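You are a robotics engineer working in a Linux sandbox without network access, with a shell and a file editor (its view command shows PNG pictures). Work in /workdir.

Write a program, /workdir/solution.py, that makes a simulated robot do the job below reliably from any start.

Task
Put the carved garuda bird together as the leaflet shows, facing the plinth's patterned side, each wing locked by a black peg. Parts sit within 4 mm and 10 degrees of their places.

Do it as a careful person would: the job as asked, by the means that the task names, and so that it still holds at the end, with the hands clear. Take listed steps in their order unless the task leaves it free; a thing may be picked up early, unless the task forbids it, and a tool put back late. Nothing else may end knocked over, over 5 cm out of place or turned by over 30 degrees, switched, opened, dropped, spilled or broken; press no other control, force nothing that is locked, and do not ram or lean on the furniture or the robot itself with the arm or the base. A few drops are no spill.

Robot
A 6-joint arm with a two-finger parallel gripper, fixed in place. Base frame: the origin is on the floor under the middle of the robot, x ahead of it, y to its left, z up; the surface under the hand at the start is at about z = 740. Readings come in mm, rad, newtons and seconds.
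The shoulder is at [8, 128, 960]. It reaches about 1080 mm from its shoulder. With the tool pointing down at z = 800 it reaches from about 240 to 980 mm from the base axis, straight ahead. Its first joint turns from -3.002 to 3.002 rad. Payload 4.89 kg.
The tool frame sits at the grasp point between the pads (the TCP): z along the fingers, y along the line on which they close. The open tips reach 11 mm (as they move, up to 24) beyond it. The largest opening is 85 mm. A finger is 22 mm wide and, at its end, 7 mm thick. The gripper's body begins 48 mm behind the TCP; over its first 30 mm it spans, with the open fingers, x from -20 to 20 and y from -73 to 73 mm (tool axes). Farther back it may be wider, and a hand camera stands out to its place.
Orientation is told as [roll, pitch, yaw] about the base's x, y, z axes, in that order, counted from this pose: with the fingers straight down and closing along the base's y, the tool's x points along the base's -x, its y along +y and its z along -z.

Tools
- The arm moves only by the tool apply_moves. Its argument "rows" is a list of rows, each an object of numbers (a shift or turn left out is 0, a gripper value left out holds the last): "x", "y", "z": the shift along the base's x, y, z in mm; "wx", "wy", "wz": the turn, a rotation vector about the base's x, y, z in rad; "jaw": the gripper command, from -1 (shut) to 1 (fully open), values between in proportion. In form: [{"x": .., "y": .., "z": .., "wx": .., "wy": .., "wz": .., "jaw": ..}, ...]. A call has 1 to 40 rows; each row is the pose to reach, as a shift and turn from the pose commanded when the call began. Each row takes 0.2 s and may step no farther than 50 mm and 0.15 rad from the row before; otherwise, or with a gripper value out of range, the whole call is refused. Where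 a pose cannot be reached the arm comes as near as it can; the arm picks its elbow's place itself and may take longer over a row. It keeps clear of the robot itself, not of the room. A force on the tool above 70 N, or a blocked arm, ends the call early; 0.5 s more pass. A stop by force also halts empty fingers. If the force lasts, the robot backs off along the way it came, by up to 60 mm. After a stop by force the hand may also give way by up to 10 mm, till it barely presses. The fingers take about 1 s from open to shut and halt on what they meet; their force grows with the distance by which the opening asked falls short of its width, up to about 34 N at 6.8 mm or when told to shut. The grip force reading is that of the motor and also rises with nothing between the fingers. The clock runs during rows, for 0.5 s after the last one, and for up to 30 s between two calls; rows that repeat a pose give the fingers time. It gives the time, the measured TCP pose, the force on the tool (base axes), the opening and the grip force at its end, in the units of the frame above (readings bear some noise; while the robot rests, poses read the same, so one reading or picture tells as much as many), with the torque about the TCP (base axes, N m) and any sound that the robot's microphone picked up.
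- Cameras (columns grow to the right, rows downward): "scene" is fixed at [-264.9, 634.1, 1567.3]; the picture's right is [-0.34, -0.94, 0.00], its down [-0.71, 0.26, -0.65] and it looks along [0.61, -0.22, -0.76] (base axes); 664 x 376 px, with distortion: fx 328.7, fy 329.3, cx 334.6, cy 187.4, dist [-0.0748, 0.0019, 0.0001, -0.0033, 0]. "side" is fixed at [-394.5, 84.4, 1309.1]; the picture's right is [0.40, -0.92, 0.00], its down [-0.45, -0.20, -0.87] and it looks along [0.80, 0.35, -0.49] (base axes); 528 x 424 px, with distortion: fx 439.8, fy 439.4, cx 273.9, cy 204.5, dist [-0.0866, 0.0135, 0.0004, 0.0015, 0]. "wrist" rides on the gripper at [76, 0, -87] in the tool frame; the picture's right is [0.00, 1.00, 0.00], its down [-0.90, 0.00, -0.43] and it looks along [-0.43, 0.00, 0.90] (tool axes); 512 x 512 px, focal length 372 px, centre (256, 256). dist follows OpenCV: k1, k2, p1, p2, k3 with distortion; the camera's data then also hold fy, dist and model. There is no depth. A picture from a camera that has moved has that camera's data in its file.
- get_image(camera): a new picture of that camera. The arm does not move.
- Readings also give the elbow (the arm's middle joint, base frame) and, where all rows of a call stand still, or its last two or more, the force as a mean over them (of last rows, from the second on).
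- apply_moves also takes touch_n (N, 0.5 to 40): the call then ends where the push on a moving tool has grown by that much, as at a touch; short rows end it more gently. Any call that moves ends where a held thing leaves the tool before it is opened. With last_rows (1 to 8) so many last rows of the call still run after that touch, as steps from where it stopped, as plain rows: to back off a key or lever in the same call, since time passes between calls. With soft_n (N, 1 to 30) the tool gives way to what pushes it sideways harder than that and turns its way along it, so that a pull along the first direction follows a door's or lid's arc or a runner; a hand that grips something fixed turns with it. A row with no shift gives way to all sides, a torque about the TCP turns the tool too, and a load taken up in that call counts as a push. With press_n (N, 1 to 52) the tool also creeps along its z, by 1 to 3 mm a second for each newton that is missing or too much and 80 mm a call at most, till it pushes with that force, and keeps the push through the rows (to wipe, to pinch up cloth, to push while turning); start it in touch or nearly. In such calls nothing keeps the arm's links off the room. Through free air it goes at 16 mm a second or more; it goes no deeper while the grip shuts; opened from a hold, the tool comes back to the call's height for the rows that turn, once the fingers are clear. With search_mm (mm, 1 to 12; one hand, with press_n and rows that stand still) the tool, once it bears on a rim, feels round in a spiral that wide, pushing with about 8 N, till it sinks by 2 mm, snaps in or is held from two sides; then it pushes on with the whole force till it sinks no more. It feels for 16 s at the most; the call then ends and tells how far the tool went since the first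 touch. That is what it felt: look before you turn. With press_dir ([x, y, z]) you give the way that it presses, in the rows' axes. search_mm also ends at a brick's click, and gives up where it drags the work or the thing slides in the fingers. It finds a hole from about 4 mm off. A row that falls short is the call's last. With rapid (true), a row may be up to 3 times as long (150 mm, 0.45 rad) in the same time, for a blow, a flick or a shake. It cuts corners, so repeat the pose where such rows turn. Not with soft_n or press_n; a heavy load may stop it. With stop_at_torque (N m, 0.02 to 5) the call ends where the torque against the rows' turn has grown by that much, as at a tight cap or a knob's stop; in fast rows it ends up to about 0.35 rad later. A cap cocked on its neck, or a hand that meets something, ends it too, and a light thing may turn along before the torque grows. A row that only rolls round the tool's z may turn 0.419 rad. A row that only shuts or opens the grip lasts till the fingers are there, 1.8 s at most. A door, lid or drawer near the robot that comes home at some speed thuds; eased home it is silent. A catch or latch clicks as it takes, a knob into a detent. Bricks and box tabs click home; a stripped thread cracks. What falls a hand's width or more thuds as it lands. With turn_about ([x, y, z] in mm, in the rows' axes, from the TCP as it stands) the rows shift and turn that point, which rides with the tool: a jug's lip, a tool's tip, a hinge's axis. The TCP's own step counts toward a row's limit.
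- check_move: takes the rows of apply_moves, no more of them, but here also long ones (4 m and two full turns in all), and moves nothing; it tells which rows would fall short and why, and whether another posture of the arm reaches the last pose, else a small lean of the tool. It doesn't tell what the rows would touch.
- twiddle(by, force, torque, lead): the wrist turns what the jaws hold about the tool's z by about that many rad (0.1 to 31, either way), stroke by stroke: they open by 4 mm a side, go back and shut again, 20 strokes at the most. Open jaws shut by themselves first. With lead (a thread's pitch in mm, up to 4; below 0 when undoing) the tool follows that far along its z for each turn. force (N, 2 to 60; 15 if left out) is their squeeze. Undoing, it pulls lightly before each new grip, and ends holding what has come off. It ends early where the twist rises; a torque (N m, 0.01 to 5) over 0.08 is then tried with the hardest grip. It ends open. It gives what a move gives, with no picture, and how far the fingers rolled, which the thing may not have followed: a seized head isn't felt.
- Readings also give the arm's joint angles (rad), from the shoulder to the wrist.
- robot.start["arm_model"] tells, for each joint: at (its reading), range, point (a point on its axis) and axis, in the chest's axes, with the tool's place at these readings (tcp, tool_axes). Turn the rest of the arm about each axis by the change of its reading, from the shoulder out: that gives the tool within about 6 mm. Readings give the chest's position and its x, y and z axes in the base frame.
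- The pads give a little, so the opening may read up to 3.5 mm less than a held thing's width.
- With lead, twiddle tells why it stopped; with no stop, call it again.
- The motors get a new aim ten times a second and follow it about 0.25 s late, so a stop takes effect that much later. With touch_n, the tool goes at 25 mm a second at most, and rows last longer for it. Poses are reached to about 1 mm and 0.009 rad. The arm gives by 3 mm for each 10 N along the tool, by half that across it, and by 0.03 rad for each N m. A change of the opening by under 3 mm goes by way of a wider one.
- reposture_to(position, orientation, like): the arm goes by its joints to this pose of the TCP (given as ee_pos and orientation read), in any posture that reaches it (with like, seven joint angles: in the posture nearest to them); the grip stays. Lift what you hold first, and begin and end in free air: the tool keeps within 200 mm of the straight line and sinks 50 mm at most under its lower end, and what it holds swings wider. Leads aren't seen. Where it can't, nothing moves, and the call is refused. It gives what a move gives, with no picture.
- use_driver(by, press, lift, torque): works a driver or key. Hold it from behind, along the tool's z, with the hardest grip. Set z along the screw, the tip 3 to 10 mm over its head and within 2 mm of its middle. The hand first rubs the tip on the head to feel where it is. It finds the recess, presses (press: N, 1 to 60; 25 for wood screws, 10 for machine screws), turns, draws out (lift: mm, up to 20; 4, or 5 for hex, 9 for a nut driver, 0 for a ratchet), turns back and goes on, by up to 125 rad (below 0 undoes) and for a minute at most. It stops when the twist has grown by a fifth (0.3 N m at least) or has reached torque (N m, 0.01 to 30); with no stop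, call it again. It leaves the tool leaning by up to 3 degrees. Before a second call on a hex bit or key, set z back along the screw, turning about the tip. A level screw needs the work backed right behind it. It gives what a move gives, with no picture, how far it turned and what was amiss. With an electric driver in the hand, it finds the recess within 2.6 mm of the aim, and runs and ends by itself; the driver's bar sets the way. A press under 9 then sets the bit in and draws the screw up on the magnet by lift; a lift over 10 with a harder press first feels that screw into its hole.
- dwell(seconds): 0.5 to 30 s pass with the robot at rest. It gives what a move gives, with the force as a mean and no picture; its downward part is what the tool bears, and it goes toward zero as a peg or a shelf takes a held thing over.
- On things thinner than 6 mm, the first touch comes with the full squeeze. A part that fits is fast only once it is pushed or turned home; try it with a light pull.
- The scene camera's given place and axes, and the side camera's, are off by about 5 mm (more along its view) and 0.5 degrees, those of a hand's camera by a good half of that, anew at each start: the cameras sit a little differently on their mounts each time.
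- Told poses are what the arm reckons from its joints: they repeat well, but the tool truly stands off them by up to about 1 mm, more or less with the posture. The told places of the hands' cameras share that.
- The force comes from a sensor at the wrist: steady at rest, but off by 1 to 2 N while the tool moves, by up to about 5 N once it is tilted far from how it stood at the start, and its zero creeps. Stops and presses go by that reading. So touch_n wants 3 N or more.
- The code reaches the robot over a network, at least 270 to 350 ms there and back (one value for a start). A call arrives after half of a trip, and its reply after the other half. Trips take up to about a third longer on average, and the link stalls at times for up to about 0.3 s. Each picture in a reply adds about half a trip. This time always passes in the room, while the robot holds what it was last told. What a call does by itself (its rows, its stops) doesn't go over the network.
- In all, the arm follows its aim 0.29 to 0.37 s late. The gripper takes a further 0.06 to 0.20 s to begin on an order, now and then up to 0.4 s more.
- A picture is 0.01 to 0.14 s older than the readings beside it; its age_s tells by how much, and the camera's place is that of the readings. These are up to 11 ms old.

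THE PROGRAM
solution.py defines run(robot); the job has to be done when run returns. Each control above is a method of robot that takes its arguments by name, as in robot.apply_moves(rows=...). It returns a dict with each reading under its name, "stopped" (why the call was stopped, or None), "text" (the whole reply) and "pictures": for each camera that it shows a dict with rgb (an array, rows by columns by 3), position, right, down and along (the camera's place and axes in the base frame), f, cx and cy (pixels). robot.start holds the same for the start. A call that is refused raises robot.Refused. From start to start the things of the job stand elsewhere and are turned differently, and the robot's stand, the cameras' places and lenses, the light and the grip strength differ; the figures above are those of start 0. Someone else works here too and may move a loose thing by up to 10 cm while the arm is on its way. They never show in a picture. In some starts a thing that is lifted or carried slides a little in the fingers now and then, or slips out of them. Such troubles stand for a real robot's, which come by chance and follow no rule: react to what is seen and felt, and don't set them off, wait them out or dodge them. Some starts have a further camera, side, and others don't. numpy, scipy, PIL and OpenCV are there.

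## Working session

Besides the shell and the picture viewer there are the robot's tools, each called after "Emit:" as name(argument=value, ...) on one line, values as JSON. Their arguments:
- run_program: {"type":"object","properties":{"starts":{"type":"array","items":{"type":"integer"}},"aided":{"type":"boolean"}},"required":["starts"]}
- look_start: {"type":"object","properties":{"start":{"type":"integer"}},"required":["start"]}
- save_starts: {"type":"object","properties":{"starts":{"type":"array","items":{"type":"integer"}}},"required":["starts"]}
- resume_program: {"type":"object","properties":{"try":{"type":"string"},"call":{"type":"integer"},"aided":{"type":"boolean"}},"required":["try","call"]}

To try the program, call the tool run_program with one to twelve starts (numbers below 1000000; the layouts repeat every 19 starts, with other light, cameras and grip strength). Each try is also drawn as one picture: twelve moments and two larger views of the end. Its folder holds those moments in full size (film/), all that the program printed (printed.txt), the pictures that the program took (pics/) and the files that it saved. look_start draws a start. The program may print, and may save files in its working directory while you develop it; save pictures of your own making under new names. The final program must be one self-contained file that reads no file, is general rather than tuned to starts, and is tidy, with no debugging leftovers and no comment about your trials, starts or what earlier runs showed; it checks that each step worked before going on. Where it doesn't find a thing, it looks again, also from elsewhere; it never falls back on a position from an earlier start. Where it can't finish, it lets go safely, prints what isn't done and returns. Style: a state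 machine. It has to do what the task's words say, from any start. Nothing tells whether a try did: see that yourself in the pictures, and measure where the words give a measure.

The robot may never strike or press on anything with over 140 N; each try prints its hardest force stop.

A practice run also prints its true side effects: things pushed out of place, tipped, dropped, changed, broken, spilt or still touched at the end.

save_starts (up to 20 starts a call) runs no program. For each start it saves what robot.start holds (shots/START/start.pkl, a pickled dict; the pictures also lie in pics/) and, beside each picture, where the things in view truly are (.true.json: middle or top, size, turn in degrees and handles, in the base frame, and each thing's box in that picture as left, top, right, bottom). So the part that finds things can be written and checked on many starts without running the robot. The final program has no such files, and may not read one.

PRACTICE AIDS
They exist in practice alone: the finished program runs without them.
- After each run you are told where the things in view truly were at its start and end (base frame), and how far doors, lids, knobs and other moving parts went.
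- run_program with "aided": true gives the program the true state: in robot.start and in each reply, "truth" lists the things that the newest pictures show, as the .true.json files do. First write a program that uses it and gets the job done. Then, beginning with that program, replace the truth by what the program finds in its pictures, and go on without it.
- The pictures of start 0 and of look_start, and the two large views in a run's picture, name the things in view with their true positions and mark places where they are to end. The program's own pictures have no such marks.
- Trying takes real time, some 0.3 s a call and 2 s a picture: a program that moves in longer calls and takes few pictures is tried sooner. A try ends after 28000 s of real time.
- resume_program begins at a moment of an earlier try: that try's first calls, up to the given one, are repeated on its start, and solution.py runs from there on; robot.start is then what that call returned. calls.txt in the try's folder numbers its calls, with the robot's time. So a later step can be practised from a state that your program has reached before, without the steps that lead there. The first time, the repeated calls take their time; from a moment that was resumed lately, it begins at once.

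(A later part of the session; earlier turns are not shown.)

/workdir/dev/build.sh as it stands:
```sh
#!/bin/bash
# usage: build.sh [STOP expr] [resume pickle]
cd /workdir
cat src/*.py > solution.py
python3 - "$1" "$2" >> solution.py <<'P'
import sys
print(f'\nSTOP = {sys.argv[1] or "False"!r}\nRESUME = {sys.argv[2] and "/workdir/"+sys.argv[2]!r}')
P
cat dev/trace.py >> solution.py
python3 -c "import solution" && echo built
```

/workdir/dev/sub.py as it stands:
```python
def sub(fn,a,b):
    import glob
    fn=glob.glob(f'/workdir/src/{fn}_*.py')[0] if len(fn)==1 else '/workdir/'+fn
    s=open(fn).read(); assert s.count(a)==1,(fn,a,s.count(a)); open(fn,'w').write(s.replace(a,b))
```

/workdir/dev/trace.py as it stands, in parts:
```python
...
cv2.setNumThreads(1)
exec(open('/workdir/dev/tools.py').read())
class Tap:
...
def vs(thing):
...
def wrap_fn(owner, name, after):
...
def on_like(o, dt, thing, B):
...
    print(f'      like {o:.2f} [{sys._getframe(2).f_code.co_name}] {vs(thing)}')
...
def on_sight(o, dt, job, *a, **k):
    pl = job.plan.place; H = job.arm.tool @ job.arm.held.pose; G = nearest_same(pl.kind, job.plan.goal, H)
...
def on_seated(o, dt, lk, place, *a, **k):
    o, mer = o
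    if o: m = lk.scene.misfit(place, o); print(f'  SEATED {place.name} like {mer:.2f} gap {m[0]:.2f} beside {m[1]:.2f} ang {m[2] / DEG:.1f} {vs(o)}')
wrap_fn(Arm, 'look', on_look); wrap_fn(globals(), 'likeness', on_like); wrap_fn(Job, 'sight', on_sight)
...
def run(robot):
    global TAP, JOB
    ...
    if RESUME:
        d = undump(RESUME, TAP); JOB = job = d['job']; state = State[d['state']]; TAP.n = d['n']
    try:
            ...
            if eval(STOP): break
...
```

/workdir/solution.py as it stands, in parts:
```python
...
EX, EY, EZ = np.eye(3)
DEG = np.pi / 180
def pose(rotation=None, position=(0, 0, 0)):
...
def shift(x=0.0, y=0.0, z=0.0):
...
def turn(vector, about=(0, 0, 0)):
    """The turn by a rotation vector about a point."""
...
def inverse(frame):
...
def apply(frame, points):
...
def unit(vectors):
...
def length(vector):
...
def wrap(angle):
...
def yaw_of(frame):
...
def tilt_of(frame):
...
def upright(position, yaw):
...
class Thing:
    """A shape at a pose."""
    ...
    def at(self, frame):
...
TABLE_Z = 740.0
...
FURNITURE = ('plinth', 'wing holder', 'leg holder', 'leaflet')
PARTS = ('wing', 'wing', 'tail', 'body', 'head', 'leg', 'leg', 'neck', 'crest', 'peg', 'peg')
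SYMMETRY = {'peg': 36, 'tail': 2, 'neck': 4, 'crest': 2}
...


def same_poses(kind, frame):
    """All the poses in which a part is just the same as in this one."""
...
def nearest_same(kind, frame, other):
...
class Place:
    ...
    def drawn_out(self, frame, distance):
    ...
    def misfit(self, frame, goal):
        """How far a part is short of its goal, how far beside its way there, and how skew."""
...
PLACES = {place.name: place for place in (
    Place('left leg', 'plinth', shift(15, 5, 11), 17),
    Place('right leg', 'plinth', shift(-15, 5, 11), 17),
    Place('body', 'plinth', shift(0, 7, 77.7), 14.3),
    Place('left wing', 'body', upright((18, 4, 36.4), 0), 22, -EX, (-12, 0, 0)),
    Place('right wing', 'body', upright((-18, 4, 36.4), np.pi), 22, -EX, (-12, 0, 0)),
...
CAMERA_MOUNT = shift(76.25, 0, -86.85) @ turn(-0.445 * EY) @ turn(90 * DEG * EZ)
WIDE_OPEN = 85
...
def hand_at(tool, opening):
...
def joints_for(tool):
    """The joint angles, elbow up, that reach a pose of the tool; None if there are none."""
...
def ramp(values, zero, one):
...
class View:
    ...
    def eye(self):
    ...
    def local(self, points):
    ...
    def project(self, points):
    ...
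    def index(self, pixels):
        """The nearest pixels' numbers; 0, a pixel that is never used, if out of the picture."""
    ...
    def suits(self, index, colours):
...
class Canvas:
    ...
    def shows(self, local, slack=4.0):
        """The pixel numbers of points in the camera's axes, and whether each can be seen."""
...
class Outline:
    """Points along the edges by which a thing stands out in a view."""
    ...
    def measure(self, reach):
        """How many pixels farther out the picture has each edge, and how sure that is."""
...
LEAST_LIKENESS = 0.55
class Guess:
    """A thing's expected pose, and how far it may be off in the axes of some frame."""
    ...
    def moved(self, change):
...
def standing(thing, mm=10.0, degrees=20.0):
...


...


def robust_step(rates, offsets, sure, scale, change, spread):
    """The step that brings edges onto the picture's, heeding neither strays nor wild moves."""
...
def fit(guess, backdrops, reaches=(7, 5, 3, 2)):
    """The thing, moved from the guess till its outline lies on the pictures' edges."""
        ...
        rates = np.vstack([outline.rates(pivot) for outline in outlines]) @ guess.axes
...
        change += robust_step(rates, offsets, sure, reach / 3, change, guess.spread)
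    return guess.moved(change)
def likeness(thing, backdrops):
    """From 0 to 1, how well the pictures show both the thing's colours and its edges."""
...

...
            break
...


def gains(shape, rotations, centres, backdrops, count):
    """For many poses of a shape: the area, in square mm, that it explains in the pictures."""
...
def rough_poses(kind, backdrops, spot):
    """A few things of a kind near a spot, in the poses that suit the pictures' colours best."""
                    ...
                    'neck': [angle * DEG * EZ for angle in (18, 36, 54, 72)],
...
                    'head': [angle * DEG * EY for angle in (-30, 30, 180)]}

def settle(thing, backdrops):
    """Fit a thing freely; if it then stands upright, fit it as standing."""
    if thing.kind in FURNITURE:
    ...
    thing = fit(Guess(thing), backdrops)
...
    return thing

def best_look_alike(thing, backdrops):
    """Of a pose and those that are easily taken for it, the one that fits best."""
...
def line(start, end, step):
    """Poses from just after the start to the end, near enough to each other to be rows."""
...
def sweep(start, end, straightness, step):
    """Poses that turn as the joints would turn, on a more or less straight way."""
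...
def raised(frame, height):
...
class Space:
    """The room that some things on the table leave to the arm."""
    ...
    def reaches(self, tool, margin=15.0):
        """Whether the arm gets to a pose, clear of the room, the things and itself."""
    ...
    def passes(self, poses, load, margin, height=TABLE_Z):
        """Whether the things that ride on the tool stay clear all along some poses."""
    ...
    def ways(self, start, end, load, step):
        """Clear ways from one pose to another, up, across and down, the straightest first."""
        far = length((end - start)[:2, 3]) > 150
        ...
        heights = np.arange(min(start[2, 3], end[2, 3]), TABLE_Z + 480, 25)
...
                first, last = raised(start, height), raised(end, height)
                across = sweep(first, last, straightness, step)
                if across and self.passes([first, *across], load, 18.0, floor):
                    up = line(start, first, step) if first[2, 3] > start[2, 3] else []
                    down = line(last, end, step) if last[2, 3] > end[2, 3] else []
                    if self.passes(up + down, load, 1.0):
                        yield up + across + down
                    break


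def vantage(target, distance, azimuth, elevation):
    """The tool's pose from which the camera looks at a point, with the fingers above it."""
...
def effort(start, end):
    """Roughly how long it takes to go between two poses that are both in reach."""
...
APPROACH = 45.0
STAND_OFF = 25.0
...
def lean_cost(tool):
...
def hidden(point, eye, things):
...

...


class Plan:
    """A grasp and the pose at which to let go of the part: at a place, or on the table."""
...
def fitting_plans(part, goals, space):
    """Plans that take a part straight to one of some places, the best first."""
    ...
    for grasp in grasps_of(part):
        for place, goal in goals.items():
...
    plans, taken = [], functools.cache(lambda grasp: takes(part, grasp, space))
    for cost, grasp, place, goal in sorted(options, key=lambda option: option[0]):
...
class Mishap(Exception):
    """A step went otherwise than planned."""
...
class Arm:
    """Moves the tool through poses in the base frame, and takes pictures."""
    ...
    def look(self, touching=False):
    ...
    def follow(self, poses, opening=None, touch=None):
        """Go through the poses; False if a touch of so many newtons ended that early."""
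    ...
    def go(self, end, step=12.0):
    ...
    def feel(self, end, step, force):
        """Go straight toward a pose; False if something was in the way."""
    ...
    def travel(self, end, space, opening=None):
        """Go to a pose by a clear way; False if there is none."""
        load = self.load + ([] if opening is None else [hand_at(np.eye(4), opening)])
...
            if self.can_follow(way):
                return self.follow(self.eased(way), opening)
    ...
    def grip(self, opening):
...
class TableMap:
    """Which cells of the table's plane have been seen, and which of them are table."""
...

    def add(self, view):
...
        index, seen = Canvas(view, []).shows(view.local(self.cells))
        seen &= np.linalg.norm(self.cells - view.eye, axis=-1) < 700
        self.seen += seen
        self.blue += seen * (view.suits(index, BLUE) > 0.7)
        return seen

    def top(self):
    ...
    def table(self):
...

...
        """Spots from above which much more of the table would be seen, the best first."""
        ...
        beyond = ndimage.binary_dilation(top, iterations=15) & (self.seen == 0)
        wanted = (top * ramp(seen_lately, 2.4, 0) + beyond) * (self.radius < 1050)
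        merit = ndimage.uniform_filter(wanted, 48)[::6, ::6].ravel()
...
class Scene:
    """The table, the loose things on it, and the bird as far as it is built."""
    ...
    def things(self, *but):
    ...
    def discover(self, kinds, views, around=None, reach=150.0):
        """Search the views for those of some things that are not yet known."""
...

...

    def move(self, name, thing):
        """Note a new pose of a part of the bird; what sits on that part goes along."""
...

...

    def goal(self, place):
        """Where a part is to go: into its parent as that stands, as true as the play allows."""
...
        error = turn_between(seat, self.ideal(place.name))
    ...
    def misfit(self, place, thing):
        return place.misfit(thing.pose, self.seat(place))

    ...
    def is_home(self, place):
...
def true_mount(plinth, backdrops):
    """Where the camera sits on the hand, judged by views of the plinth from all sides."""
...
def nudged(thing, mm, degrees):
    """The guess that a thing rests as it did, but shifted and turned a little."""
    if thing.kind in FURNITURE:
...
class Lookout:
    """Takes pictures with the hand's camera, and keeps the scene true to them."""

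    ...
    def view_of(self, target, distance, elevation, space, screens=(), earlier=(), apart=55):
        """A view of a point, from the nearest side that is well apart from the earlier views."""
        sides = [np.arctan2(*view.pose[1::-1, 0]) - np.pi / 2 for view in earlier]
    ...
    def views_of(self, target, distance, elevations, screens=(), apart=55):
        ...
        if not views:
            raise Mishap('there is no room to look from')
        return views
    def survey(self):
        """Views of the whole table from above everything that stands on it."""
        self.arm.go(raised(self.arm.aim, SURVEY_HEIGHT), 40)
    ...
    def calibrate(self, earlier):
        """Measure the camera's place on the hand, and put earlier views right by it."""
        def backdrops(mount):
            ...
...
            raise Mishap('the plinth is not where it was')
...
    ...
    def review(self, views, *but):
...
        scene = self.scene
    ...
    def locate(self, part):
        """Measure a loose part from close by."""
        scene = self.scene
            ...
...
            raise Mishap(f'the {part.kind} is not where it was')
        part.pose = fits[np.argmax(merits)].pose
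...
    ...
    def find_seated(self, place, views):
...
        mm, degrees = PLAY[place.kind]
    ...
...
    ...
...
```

View /workdir/tmp/r.png

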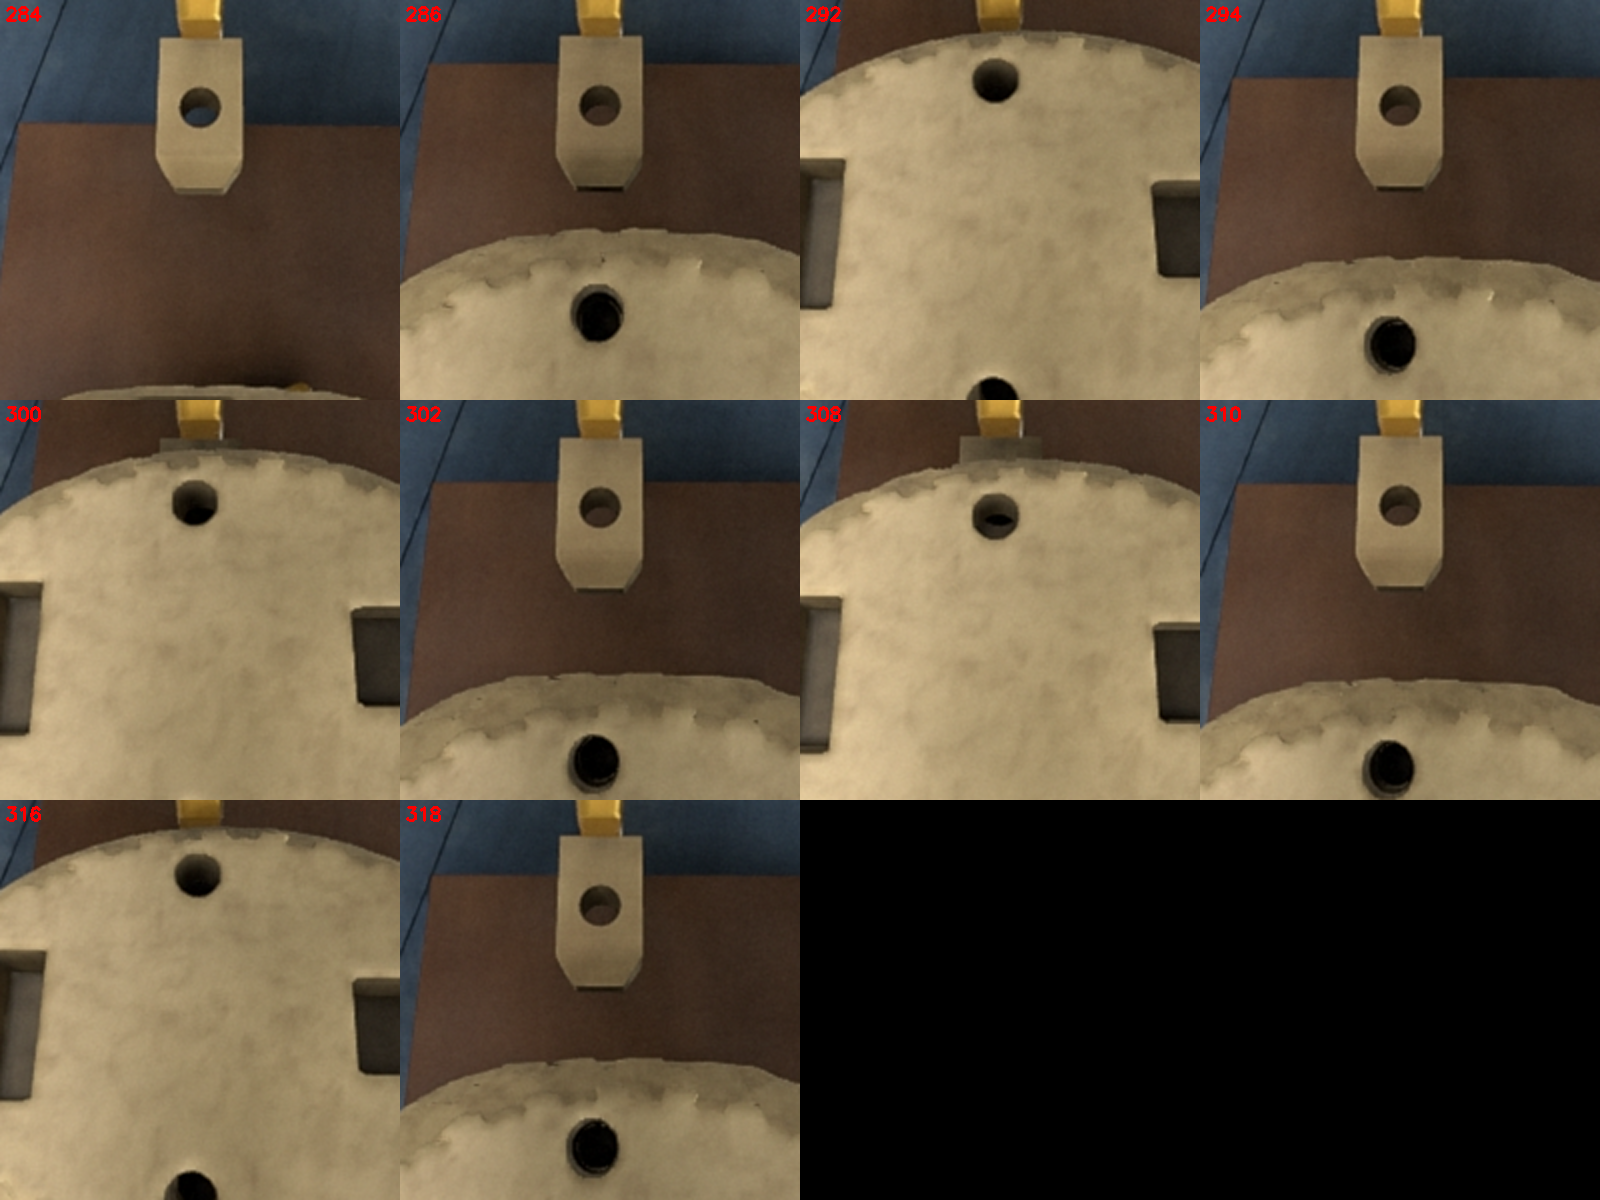

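```bash
cd /workdir && ls src runs | tr '\n' ' ' && python3 - <<'E'
import sys; sys.path.insert(0,'dev')
from sub import sub
sub('c',"shift(0, 7, 77), 15)","shift(0, 7, 77.7), 14.3)")
sub('c',"""SYMMETRY = {'peg': 36, 'tail': 2, 'neck': 4, 'crest': 2}
""","""SYMMETRY = {'peg': 36, 'tail': 2, 'neck': 4, 'crest': 2}
HEIGHT_IN_HOLDER = {'wing': 20.0, 'tail': 12.0, 'crest': 11.0}
""")
sub('f','''    """The guess that a thing stands upright on the table."""
    frame = upright((*thing.pose[:2, 3], TABLE_Z), yaw_of(thing.pose))
    return Guess(thing.at(frame), (mm, mm, 0.3), (0.1, 0.1, degrees), frame)
''','''    """The guess that a thing stands upright, on the table or in its holder."""
    frame = upright(thing.centre, yaw_of(thing.pose)) @ shift(*-thing.shape.centre)
    frame[2, 3] = TABLE_Z + HEIGHT_IN_HOLDER.get(thing.kind, 0)
    return Guess(thing.at(frame), (mm, mm, 0.1), (0.05, 0.05, degrees), frame)
''')
sub('f',"""    if tilt_of(thing.pose) < 6 * DEG and abs(thing.pose[2, 3] - TABLE_Z) < 2.5:
        thing = fit(standing(thing), backdrops, (3, 2))
""","""    guess = standing(thing)
    if tilt_of(thing.pose) < 6 * DEG and length(guess.thing.centre - thing.centre) < 2.5:
        thing = fit(guess, backdrops, (3, 2))
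""")
sub('f',"Fit a thing freely; if it then stands on the table, fit it as standing.","Fit a thing freely; if it then stands upright, fit it as standing.")
sub('f',"""                    'head': [angle""","""                    'crest': [angle * DEG * EY for angle in (-80, -40, 40, 80)],
                    'head': [angle""")
sub('f',"""        offsets, sure = np.hstack([outline.measure(reach) for outline in outlines])
        change +=""","""        offsets, sure = np.hstack([evidence(outline, reach) for outline in outlines])
        change +=""")
sub('f','''def robust_step(''','''def evidence(outline, reach):
    """An outline's offsets and weights. Its errors go together, so a long one counts no more."""
    offsets, sure = outline.measure(reach)
    return offsets, sure * 25 / (25 + sure.sum())


def robust_step(''')
sub('f','''def gains(shape''','''def best_fit(guesses, backdrops, enough=1.0):
    """The best of the fits from some guesses and its likeness, or the first that is good enough."""
    best, most = None, -1.0
    for guess in guesses:
        thing = fit(guess, backdrops)
        merit = likeness(thing, backdrops)
        if merit > most:
            best, most = thing, merit
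        if most > enough:
            break
    return best, most


def gains(shape''')
sub('j','''        self.blue += seen * (view.suits(index, BLUE) > 0.7)
''','''        self.blue += seen * (view.suits(index, BLUE) > 0.7)
        return seen
''')
sub('j','''    def add(self, view):
''','''    def add(self, view):
        """Enter a view; gives the mask of the cells that it shows."""
''')
sub('j',"def wanted_spots(self, here):","def wanted_spots(self, seen_lately, here):")
sub('j',"ramp(self.seen, 2.4, 0)","ramp(seen_lately, 2.4, 0)")
sub('h',"""        eye = apply(grasp.frame, CAMERA_MOUNT[:3, 3])
        for place, goal in goals.items():
            blind = hidden(place.tip, eye, [part.at(np.eye(4))])
            for same in goal:
                options.append((grasp.cost + lean_cost(same @ grasp.frame) + 2 * blind,
                                grasp, place, same))
""","""        for place, goal in goals.items():
            cost = grasp.cost + blindness(grasp, place.tip)
            options += [(cost + lean_cost(same @ grasp.frame), grasp, place, same) for same in goal]
""")
sub('h','''class Plan:''','''def blindness(grasp, point):
    """How much worse a grasp is because the camera has a point behind the fingers."""
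    camera = inverse(grasp.frame @ CAMERA_MOUNT)
    point, pinch = apply(camera, [point, grasp.point])
    return 5 * ramp(point[1] / point[2] - pinch[1] / pinch[2], -0.08, 0.05)


class Plan:''')
sub('i','''        for way in itertools.islice(space.ways(self.aim, end, load, 30 if self.held else 45), 0, 24, 3):
''','''        for way in space.ways(self.aim, end, load, 30 if self.held else 45):
''')
sub('g','''        for straightness, height in itertools.product((1.0, 0.5, 0.0), heights):
            first, last = raised(start, height), raised(end, height)
            across = sweep(first, last, straightness, step)
            if across and self.passes([first, *across], load, 18.0, floor):
                up = line(start, first, step) if first[2, 3] > start[2, 3] else []
                down = line(last, end, step) if last[2, 3] > end[2, 3] else []
                if self.passes(up + down, load, 1.0):
                    yield up + across + down
''','''        for straightness in (1.0, 0.5, 0.0):
            for height in heights:
                first, last = raised(start, height), raised(end, height)
                across = sweep(first, last, straightness, step)
                if across and self.passes([first, *across], load, 18.0, floor):
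                    up = line(start, first, step) if first[2, 3] > start[2, 3] else []
                    down = line(last, end, step) if last[2, 3] > end[2, 3] else []
                    if self.passes(up + down, load, 1.0):
                        yield up + across + down
                    break
''')
sub('g',"up, across and down, the lowest first","up, across and down, the straightest first")
sub('dev/trace.py',"print(f'    #{s.n} check', o['text'][:200])","""
                    import re; r = kw['rows'][int(re.search(r'row (\\d+)', o['text'])[1]) - 1]; A = JOB.arm.aim
                    T = pose(turn([r['wx'], r['wy'], r['wz']])[:3, :3] @ A[:3, :3], A[:3, 3] + [r[k] for k in 'xyz'])
                    print(f'    #{s.n} check q', np.round(joints_for(T), 3).tolist(), o['text'][:200])""")
E
cat > src/k_lookout.py <<'E'


# ----------------------------------------------------------------------------
# Looking: the pictures that keep the scene true.
# ----------------------------------------------------------------------------

SURVEY_HEIGHT = TABLE_Z + 350
GOOD_LIKENESS = 0.7
GONE_LIKENESS = 0.3

# How far each part may sit off its seat through the play in its joint, in mm and degrees.
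PLAY = collections.defaultdict(lambda: ((0.25, 0.25, 0.2), (1.5, 1.5, 3)),
                               leg=((0.25, 0.25, 0.2), (0.5, 0.5, 3)),
                               body=((1.5, 1.5, 0.2), (0.5, 0.5, 2)),
                               wing=((0.7, 0.3, 0.3), (2, 2, 2)),
                               peg=((0.2, 0.2, 0.3), (0.7, 0.7, 0.1)))


def true_mount(plinth, backdrops):
    """Where the camera sits on the hand, judged by views of the plinth from all sides."""
    guess = Guess(plinth, (10, 10, 0.3), (0.1, 0.1, 5))
    spread = np.r_[guess.spread, 4, 4, 4, 0.01, 0.01, 0.01]
    change = np.zeros(12)
    for reach in (16, 10, 6, 4, 3, 2):
        thing, rates, measures = guess.moved(change[:6]), [], []
        for backdrop in backdrops(CAMERA_MOUNT @ shift(*change[6:9]) @ turn(change[9:])):
            view, outline = backdrop.view, Outline(thing, backdrop, 5.0)
            rates.append(np.c_[outline.rates(thing.centre),
                               -outline.rates(view.eye) @ np.kron(np.eye(2), view.pose[:3, :3])])
            measures.append(evidence(outline, reach))
        change += robust_step(np.vstack(rates), *np.hstack(measures), reach / 3, change, spread)
    return CAMERA_MOUNT @ shift(*change[6:9]) @ turn(change[9:]), guess.moved(change[:6])


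def in_sight(thing, backdrop, share=0.6):
    return backdrop.shows(backdrop.view.local(thing.cloud))[1].mean() > share


def nudged(thing, mm, degrees):
    """The guess that a thing rests as it did, but shifted and turned a little."""
    if thing.kind in FURNITURE:
        return standing(thing, mm, degrees)
    return Guess(thing, (mm, mm, mm / 8), (degrees / 8, degrees / 8, degrees))


def swayed(guess, shifts):
    """A guess, and the same shifted by each of some vectors."""
    mm, degrees = guess.spread[:3], guess.spread[3:] / DEG
    return [guess] + [Guess(guess.thing.at(shift(*vector) @ guess.thing.pose), mm, degrees,
                            shift(*vector) @ guess.frame) for vector in shifts]


class Lookout:
    """Takes pictures with the hand's camera, and keeps the scene true to them."""

    def __init__(self, arm, scene):
        self.arm, self.scene = arm, scene
        self.chart = TableMap()

    def view_of(self, target, distance, elevation, space, screens=(), earlier=(), apart=55):
        """A view of a point, from the nearest side that is well apart from the earlier views."""
        sides = [np.arctan2(*view.pose[1::-1, 0]) - np.pi / 2 for view in earlier]
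        options = []
        for azimuth, steeper, farther in itertools.product(np.arange(0, 360, 15) * DEG,
                                                           (0, 12, 25), (1, 1.3)):
            tool = vantage(target, distance * farther, azimuth, (elevation + steeper) * DEG)
            if joints_for(tool) is not None:
                crowding = sum(max(0, apart - abs(wrap(azimuth - side)) / DEG) for side in sides)
                options.append((effort(self.arm.aim, tool) + steeper / 8 + 6 * farther + crowding / 6,
                                tool))
        clear = (tool for _, tool in sorted(options, key=lambda option: option[0])
                 if space.reaches(tool)
                 and space.passes([tool], [hand_at(np.eye(4), WIDE_OPEN)], 20, space.floor)
                 and not hidden(target, apply(tool, CAMERA_MOUNT[:3, 3]), screens))
        for tool in itertools.islice(clear, 10):
            if self.arm.travel(tool, space, WIDE_OPEN):
                return self.arm.look()
        return None

    def views_of(self, target, distance, elevations, screens=(), apart=55):
        space, views = self.scene.space(), []
        for elevation in elevations:
            view = self.view_of(target, distance, elevation, space, screens, views, apart)
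            views += [view] if view else []
        if not views:
            raise Mishap('there is no room to look from')
        return views

    def survey(self):
        """Views of the whole table from above everything that stands on it."""
        self.arm.go(raised(self.arm.aim, SURVEY_HEIGHT), 40)
        views, view, seen = [], self.arm.look(), 0
        while view and len(views) < 20:
            views.append(view)
            seen = seen + self.chart.add(view)
            self.scene.table = self.chart.table()
            space = Space(self.scene.table, [], SURVEY_HEIGHT - 65)
            spots = [spot for spot in self.chart.wanted_spots(seen, view.eye)
                     if all(unit(other.local(spot))[2] < 0.95 for other in views)]
            fresh = (self.view_of(spot, 450, 80, space) for spot in spots[:40:2])
            view = next(filter(None, fresh), None)
        return views

    def calibrate(self, earlier):
        """Measure the camera's place on the hand, and put earlier views right by it."""
        def backdrops(mount):
            for view in views + earlier:
                view.pose = view.tool @ mount
            return self.scene.backdrops(views, plinth)

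        plinth = self.scene.bird['plinth']
        views = self.views_of(plinth.centre, 250, (45, 85, 45, 65, 45),
                              self.scene.things(plinth), apart=65)
        mount, fitted = true_mount(plinth, backdrops)
        if likeness(fitted, backdrops(mount)) < GOOD_LIKENESS:
            self.scene.bird.clear()
            raise Mishap('the plinth is not where it was')
        self.arm.mount, self.scene.bird['plinth'] = mount, best_look_alike(fitted, backdrops(mount))
        return views

    def review(self, views, *but):
        """Fit the loose things that are in sight anew, and note those that have gone."""
        scene = self.scene
        for thing in [thing for thing in scene.loose if thing not in but]:
            near = [view for view in views if view.index(view.project(thing.centre))
                    and length(view.eye - thing.centre) < 520]
            backdrops = [backdrop for backdrop in scene.backdrops(near[-4:], thing)
                         if in_sight(thing, backdrop)]
            if backdrops:
                fitted, merit = best_fit([nudged(thing, 4, 6)], backdrops)
                if merit > LEAST_LIKENESS:
                    thing.pose = fitted.pose
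                elif merit < GONE_LIKENESS:
                    scene.lose(thing)

    def locate(self, part):
        """Measure a loose part from close by."""
        scene = self.scene
        views = self.views_of(part.centre, 140 + part.shape.radius, (38, 60, 38), scene.things(part))
        self.review(views, part)
        backdrops = scene.backdrops(views, part)
        fits = [best_look_alike(thing, backdrops)
                for thing in (part, rough_poses(part.kind, backdrops, part.centre)[0])]
        merits = [likeness(thing, backdrops) for thing in fits]
        if max(merits) < LEAST_LIKENESS:
            scene.lose(part)
            raise Mishap(f'the {part.kind} is not where it was')
        part.pose = fits[np.argmax(merits)].pose

    def track_bird(self, views, also=(), sways=()):
        """Fit the plinth, then each part within the play of its joint; gives their likenesses."""
        scene, merits = self.scene, {}
        for name in scene.bird:
            thing = scene.bird[name]
            if name == 'plinth':
                guess = standing(thing, 3, 2)
            else:
                place = PLACES[name]
                seat = scene.seat(place, 0 if scene.is_home(place) else scene.misfit(place, thing)[0])
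                guess = Guess(thing.at(seat), *PLAY[thing.kind], seat)
            fitted, merits[name] = best_fit(swayed(guess, sways if name in ('plinth', 'body') else ()),
                                            scene.backdrops(views, thing, also=also))
            scene.move(name, fitted if merits[name] > GONE_LIKENESS else guess.thing)
        return merits

    def find_seated(self, place, views):
        """The part in a place, however far in it is, and its likeness."""
        mm, degrees = PLAY[place.kind]
        seats = [self.scene.seat(place, gap) for gap in np.arange(0, place.depth, 4)]
        return best_fit([Guess(Thing(place.kind, seat), mm + 3 * np.abs(place.way),
                               np.multiply(degrees, 2), seat) for seat in seats],
                        self.scene.backdrops(views, self.scene.bird.get(place.name)))

    def fit_held(self, view, grasp, mm, degrees, motions=(np.eye(4),)):
        """The held part as a view shows it, in the tool's frame, and its likeness."""
        held = self.arm.held.at(view.tool @ inverse(grasp.frame))
        pinch = pose(view.tool[:3, :3], apply(held.pose, grasp.point))
        guesses = [Guess(held.at(pinch @ motion @ inverse(pinch) @ held.pose), mm, degrees, pinch)
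                   for motion in motions]
        held, merit = best_fit(guesses, self.scene.backdrops([view]))
        return held.at(inverse(view.tool) @ held.pose), merit

    def track_held(self, view, grasp):
        """Fit the held part; if it has slid in the fingers, the grasp is noted anew."""
        held, merit = self.fit_held(view, grasp, (0.5, 0.3, 0.1), (0.3, 0.3, 2))
        drift = np.linalg.norm(apply(grasp.frame, held.vertices) - held.shape.vertices, axis=1)
        if np.median(drift) > 0.8 or merit < grasp.likeness - 0.1:
            down = -view.tool[2, :3] * (1, 0, 1)
            motions = [shift(*down * mm) for mm in (0, 4, 8)]
            motions += [turn(angle * DEG * axis) for axis in (EY, held.pose[:3, 2] * 2)
                        for angle in (-16, -8, 8, 16)]
            slid, better = self.fit_held(view, grasp, (0.5, 0.3, 0.5) + 4 * np.abs(down), (1, 2, 8), motions)
            if better > merit - 0.02:
                held, grasp.frame, grasp.likeness = slid, inverse(slid.pose), better
        self.arm.held = held
E
cat > src/l_job.py <<'E'


# ----------------------------------------------------------------------------
# The job, as a state machine. Each state's method returns the next state.
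# ----------------------------------------------------------------------------

State = enum.Enum('State', 'SURVEY CHOOSE SEARCH LOCATE PICK CARRY INSERT SET_DOWN '
                           'RELEASE CHECK RECOVER FINISH GIVE_UP DONE')
HOVER = 6.0
MOST_MISHAPS = 3

# Where to aim in turn: heights for a wing, which binds if low but not if a little high;
# for the other parts, steps along and across the camera's line of sight.
WING_LIFTS = (1, 3, 5, -1, 2, 7, -3)
NUDGES = ((0, 0), (0, 0), (1.3, 0), (-1.3, 0), (0, 1.3), (0, -1.3), (2.6, 0), (-2.6, 0))


class Job:
    def __init__(self, robot):
        self.arm, self.scene = Arm(robot), Scene()
        self.lookout = Lookout(self.arm, self.scene)
        self.part = self.plan = None
        self.mishaps = 0

    def step(self, state):
        try:
            return getattr(self, state.name.lower())()
        except Mishap as mishap:
            print(f'{state.name}: {mishap}')
            self.mishaps += 1
            return State.RECOVER if self.mishaps < MOST_MISHAPS else State.GIVE_UP

    def undone(self):
        return [place for place in PLACES.values() if not self.scene.is_home(place)]

    def survey(self):
        scene = self.scene
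        views = self.lookout.survey()
        scene.discover(FURNITURE + PARTS, views)
        if 'plinth' not in scene.bird:
            raise Mishap('the plinth is not to be seen')
        self.lookout.review(views + self.lookout.calibrate(views))
        return State.CHOOSE

    def choose(self):
        scene, undone = self.scene, self.undone()
        if not undone:
            return State.FINISH
        parts = [thing for thing in scene.loose if thing.kind == undone[0].kind]
        if not parts:
            return State.SEARCH
        self.part = max(parts, key=lambda part: tilt_of(part.pose))
        return State.LOCATE

    def search(self):
        self.scene.discover(FURNITURE + PARTS, self.lookout.survey())
        self.mishaps += 1
        return State.CHOOSE if self.mishaps < MOST_MISHAPS else State.GIVE_UP

    def locate(self):
        scene, part = self.scene, self.part
        self.lookout.locate(part)
        goals = {place: same_poses(part.kind, scene.goal(place))
                 for place in self.undone() if place.kind == part.kind and place.name not in scene.bird}
        for self.plan in fitting_plans(part, goals, scene.space(part))[:12]:
            grasp = self.plan.grasp
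            if self.arm.travel(part.pose @ grasp.frame @ shift(z=-APPROACH), scene.space(), grasp.taking):
                return State.PICK
        raise Mishap(f'the {part.kind} is out of reach')

    def pick(self):
        arm, scene, part, grasp = self.arm, self.scene, self.part, self.plan.grasp
        fitted, merit = best_fit([nudged(part, 0.7, 1)], scene.backdrops([arm.look()], part))
        if merit < LEAST_LIKENESS:
            raise Mishap(f'the {part.kind} has been moved')
        part.pose = fitted.pose
        if not arm.feel(part.pose @ grasp.frame, 4, 8):
            raise Mishap(f'something is in the way to the {part.kind}')
        arm.grip(0)
        if abs(arm.opening - grasp.width) > 4:
            raise Mishap(f'the fingers missed the {part.kind}')
        scene.loose.remove(part)
        view = arm.look(True)
        arm.held, grasp.frame = part, inverse(part.pose) @ view.tool
        arm.held, grasp.likeness = self.lookout.fit_held(view, grasp, (0.5, 0.7, 0.1), (0.3, 0.1, 2))
        grasp.frame = inverse(arm.held.pose)
        return State.CARRY

    def carry(self):
        arm, plan = self.arm, self.plan
        arm.go(shift(z=45) @ arm.aim)
        if not arm.travel(self.tool_at(plan.place.depth + STAND_OFF), self.scene.space()):
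            raise Mishap('there is no way to the bird')
        return State.INSERT

    def sight(self, touching=False):
        """Look at the held part and the bird; gives how the part stands to its place."""
        arm, plan = self.arm, self.plan
        view = arm.look(touching)
        if not touching:
            self.lookout.track_held(view, plan.grasp)
        held = arm.held.at(view.tool @ arm.held.pose)
        sways = np.outer((3, 6, 9), plan.goal[:3, :3] @ plan.place.way)
        self.lookout.track_bird([view], [held], sways if touching and held.kind == 'wing' else ())
        plan.goal = nearest_same(held.kind, self.scene.goal(plan.place), plan.goal)
        return plan.place.misfit(held.pose, plan.goal)

    def tool_at(self, gap, offset=(0, 0, 0)):
        return shift(*offset) @ self.plan.place.drawn_out(self.plan.goal, gap) @ inverse(self.arm.held.pose)

    def offsets(self):
        if self.part.kind == 'wing':
            return np.outer(WING_LIFTS, EZ)
        sight = unit((self.plan.goal[:3, 3] - apply(self.arm.aim, CAMERA_MOUNT[:3, 3])) * (1, 1, 0))
        return np.array(NUDGES) @ [sight, np.cross(EZ, sight)]

    def insert(self):
        arm, plan, place = self.arm, self.plan, self.plan.place
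        self.sight()
        for offset in self.offsets():
            arm.go(self.tool_at(place.depth + HOVER, offset), 6)
            self.sight()
            mouth = self.tool_at(place.depth + 3, offset)
            arm.follow([mouth] + line(mouth, self.tool_at(plan.short - 1.5, offset), 2), touch=5)
            gap = self.sight(True)[0]
            if gap < (1 if place.kind == 'wing' else place.depth - 5):
                return State.RELEASE
            arm.follow(line(arm.aim, mouth, 4))
        raise Mishap(f'the {place.name} does not go in')

    def release(self):
        arm = self.arm
        held, arm.held = arm.held, None
        self.scene.bird[self.plan.place.name] = held.at(arm.tool @ held.pose)
        arm.grip(self.plan.grasp.leaving)
        arm.go(arm.aim @ shift(z=-APPROACH), 8)
        return State.CHECK

    def check(self):
        scene, place = self.scene, self.plan.place
        part = scene.bird[place.name]
        views = self.lookout.views_of(part.pose[:3, 3] + 25 * EZ, 200, (35, 45))
        self.lookout.track_bird(views)
        seated, merit = self.lookout.find_seated(place, views)
        if merit < LEAST_LIKENESS:
            del scene.bird[place.name]
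            raise Mishap(f'the {place.name} is not in its place')
        scene.bird[place.name] = seated
        if not scene.is_home(place):
            return State.GIVE_UP
        return State.CHOOSE

    def recover(self):
        arm = self.arm
        if arm.held and arm.opening > 2:
            return State.GIVE_UP
        arm.held = None
        arm.go(shift(z=40) @ arm.aim)
        return State.CHOOSE if 'plinth' in self.scene.bird else State.GIVE_UP

    def finish(self):
        return State.DONE

    def give_up(self):
        print('Not done:', ', '.join(place.name for place in self.undone()))
        return State.DONE


def run(robot):
    job, state = Job(robot), State.SURVEY
    while state is not State.DONE:
        state = job.step(state)
E
python3 - <<'E'
import sys; sys.path.insert(0,'/workdir/dev')
from sub import sub
sub('j','''    def move(self, name''','''    def lose(self, thing):
        self.loose.remove(thing)
        self.lost.append(thing)

    def move(self, name''')
sub('j','''    def goal(self''','''    def seat(self, place, gap=0.0):
        return place.drawn_out(self.bird[place.parent].pose @ place.seat, gap)

    def goal(self''')
sub('j',"seat = self.bird[place.parent].pose @ place.seat","seat = self.seat(place)")
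sub('j',"thing.pose, self.bird[place.parent].pose @ place.seat)","thing.pose, self.seat(place))")
sub('dev/trace.py',"    if o: m = lk","    o, mer = o\n    if o: m = lk")
sub('dev/trace.py',"SEATED {place.name} gap","SEATED {place.name} like {mer:.2f} gap")
sub('dev/trace.py',"""    if sys._getframe(2).f_code.co_name in ('<lambda>',): return
""","""    if sys._getframe(2).f_code.co_name in ('<lambda>', 'best_fit'): return
""")
sub('dev/trace.py',"def on_sight","""def on_best(o, dt, G, *a, **k):
    print(f'      best {o[1]:.2f} [{sys._getframe(2).f_code.co_name} {len(G)}] {vs(o[0])}')
wrap_fn(globals(), 'best_fit', on_best)
def on_sight""")
E
dev/build.sh "" runs/008_start0/s/0265_CHOOSE.pkl
sed -i "s/JOB = job = d\['job'\];/JOB = job = d['job']; job.lookout.__dict__.setdefault('chart', TableMap());/" solution.py
```

```text
runs: 002_start4 003_start4 004_start4 005_start4 006_start1 006_start14 006_start2 006_start23 006_start36 006_start4 006_start5 006_start7 007_start4 008_start0 009_start0 010_start0  src: a_geometry.py b_shapes.py c_parts.py d_kinematics.py e_pictures.py f_finding.py g_space.py h_grasps.py i_arm.py j_scene.py k_lookout.py l_job.py built
```

Emit:
resume_program(try="008_start0", call=265, aided=true)

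```text
start 0: the program ran to its end; ended at 683 s after 262 calls; force stops 0; side effects: none; picture: runs/011_start0/film.png
truly, at the start (base frame, mm): bird plinth middle [429.0, 527.0, 754.0], turned 5.0 degrees; carved bird body middle [327.0, 385.0, 768.0], turned -81.0 degrees; bird leg middle [234.0, 418.0, 780.0], turned -96.0 degrees; carved wing middle [719.0, 493.0, 793.0], turned 171.0 degrees; black locking peg middle [-22.0, 587.0, 745.0], turned 113.0 degrees; bird leg middle [159.0, 390.0, 780.0], turned -64.0 degrees; carved wing middle [802.0, 383.0, 793.0], turned -9.0 degrees; black locking peg middle [72.0, 391.0, 746.0], turned -102.0 degrees; fan-shaped tail middle [654.0, 402.0, 807.0], turned -9.0 degrees; bird neck middle [512.0, 304.0, 768.0], turned -33.0 degrees; beaked bird head middle [523.0, 379.0, 756.0], turned -151.0 degrees; red crest middle [198.0, 520.0, 773.0], turned -33.0 degrees; wing holder middle [751.0, 437.0, 753.0], turned -9.0 degrees
truly, at the end (base frame, mm): bird plinth middle [429.0, 527.0, 754.0], turned 5.0 degrees; carved bird body middle [429.0, 534.0, 846.0], turned 5.0 degrees; bird leg middle [414.0, 525.0, 791.0], turned 6.0 degrees; carved wing middle [356.0, 531.0, 885.0], turned -175.0 degrees; black locking peg middle [410.0, 536.0, 865.0], turned 151.0 degrees; bird leg middle [445.0, 528.0, 791.0], turned 6.0 degrees; carved wing middle [501.0, 545.0, 885.0], turned 6.0 degrees; black locking peg middle [447.0, 539.0, 865.0], turned 152.0 degrees; fan-shaped tail middle [698.0, 444.0, 764.0], turned -65.0 degrees; bird neck middle [512.0, 304.0, 768.0], turned -33.0 degrees; beaked bird head middle [523.0, 379.0, 756.0], turned -151.0 degrees; red crest middle [198.0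, 520.0, 773.0], turned -33.0 degrees; wing holder middle [751.0, 437.0, 753.0], turned -9.0 degrees; bird leaflet middle [498.0, 742.0, 873.0], turned -7.0 degrees
END DONE undone ['tail', 'neck', 'head', 'crest'] clock 682.6 cpu 35 real 254 MB 236
```

```bash
cd /workdir && cat > dev/lg <<'E'
#!/bin/bash
# lg run [from] [to] [pattern]
d=$(ls -d /workdir/runs/$1* | tail -1)
awk -v a=${2:-0} -v b=${3:-99999} '{ if (match($0,/#[0-9]+/)) n=substr($0,RSTART+1,RLENGTH-1)+0; if(n>=a && n<=b) print }' $d/log.txt | grep -E "${4:-.}" | sed 's/stopped in row/row/; s/the force on the tool changed.*/TOUCH/; s/  */ /g' | cut -c1-${W:-170}
E
chmod +x dev/lg; dev/lg 011 0 9999 "SEATED|^[A-Z_]+:|sight|TOUCH|changed|lean|Error|held 11"
```

```text
 left wing w7 open 31/23 cost 0.0 short 0 tcp [48. 0. 24.63] z [ 0. 0. -1.] y [0. 1. 0.] lean 0/0
 sight 0.2s out 25.8 gap 47.8 tipoff [47.69 -0.12 -0.77] ang 0.5 inhand [ 0.1 0.04 -0. ] [ 0. 0.02 -0.05]
 sight 0.3s out 5.9 gap 27.9 tipoff [27.84 -0.19 0.45] ang 0.4 inhand [ 0.07 0.04 -0. ] [ 0.01 0.01 -0.05]
 sight 0.6s out -21.5 gap 0.5 tipoff [ 0.59 -0.18 1.09] ang 0.4 inhand [ 0.07 0.04 -0. ] [ 0.01 0.01 -0.05]
 SEATED left wing like 0.84 gap 0.89 beside 0.79 ang 4.0 wing [500.1 543.4 883.2] yaw 5.5 tilt 4.2 | err [-0.9 -1.6 -0.8] tyaw 5 ttilt 3
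 right wing w7 open 31/23 cost 0.0 short 0 tcp [48. 0. 24.63] z [ 0. 0. -1.] y [0. 1. 0.] lean 0/0
 sight 0.2s out 25.6 gap 47.6 tipoff [47.47 -0.06 -0.27] ang 0.5 inhand [ 0.5 -0.01 0. ] [ 0.01 0. -0.1 ]
 sight 0.3s out 5.9 gap 27.9 tipoff [28.09 -0.84 0.96] ang 0.3 inhand [ 0.41 -0.01 0. ] [ 0.01 -0. -0.1 ]
 sight 0.6s out -21.3 gap 0.7 tipoff [0.84 0.58 0.73] ang 0.2 inhand [ 0.41 -0.01 0. ] [ 0.01 -0. -0.1 ]
 SEATED right wing like 0.79 gap 0.94 beside 0.67 ang 3.4 wing [357.3 531. 883.8] yaw -175.5 tilt 3.4 | err [ 1.3 -0. -1.2] tyaw -175 ttilt 3
 left peg w12 open 36/28 cost 3.1 short 9.0 tcp [ 16.29 -14.01 43.26] z [-0.73 0.63 -0.26] y [-0.65 -0.76 0. ] lean 14/75
 sight 0.3s out 25.1 gap 57.1 tipoff [-0.09 1.73 56.96] ang 0.2 inhand [0.07 0. 0. ] [ 0. -0.01 0.05]
 sight 0.4s out 6.6 gap 38.6 tipoff [ 0.97 -0.49 38.48] ang 0.3 inhand [ 0.04 -0. 0. ] [ 0. -0.01 0.08]
 sight 0.4s out -24.7 gap 7.3 tipoff [0.9 0.34 7.3 ] ang 0.3 inhand [ 0.04 -0. 0. ] [ 0. -0.01 0.08]
 SEATED left peg like 0.68 gap 0.49 beside 0.03 ang 1.0 peg [446.9 538.2 865.6] yaw 5.0 tilt 1.1 | err [-0.1 -0.8 0.6] tyaw 152 ttilt 0
 right peg w12 open 36/28 cost 2.2 short 12.0 tcp [-15.61 -13.34 47.14] z [ 0.54 0.46 -0.71] y [-0.65 0.76 0. ] lean 39/45
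 best 0.89 [fit_held 11] peg [410.5 534.5 920.8] yaw 7.2 tilt 0.8 | err [-0.5 -0.5 -0.2] tyaw -172 ttilt 1
 sight 0.5s out 23.6 gap 55.6 tipoff [ 0.25 -0.99 55.62] ang 0.8 inhand [-0. 0. -0.] [0. 0. 0.]
 sight 0.4s out 5.5 gap 37.5 tipoff [-0.26 -0.38 37.5 ] ang 0.1 inhand [-0. 0.02 0. ] [ 0. 0.01 -0.05]
 sight 0.4s out -20.9 gap 11.1 tipoff [-0.72 -0.17 11.12] ang 0.1 inhand [-0. 0.02 0. ] [ 0. 0.01 -0.05]
 SEATED right peg like 0.68 gap -0.02 beside 0.01 ang 0.3 peg [410.7 535.6 865.1] yaw 4.9 tilt 0.2 | err [ 0.7 -0.4 0.1] tyaw 151 ttilt 0
 tail w7 open 31/23 cost 0.0 short 0 tcp [ 0. 0. 72.63] z [ 0. 0. -1.] y [0. 1. 0.] lean 0/0
CARRY: the tail slipped out of the fingers
LOCATE: the tail is out of reach
```

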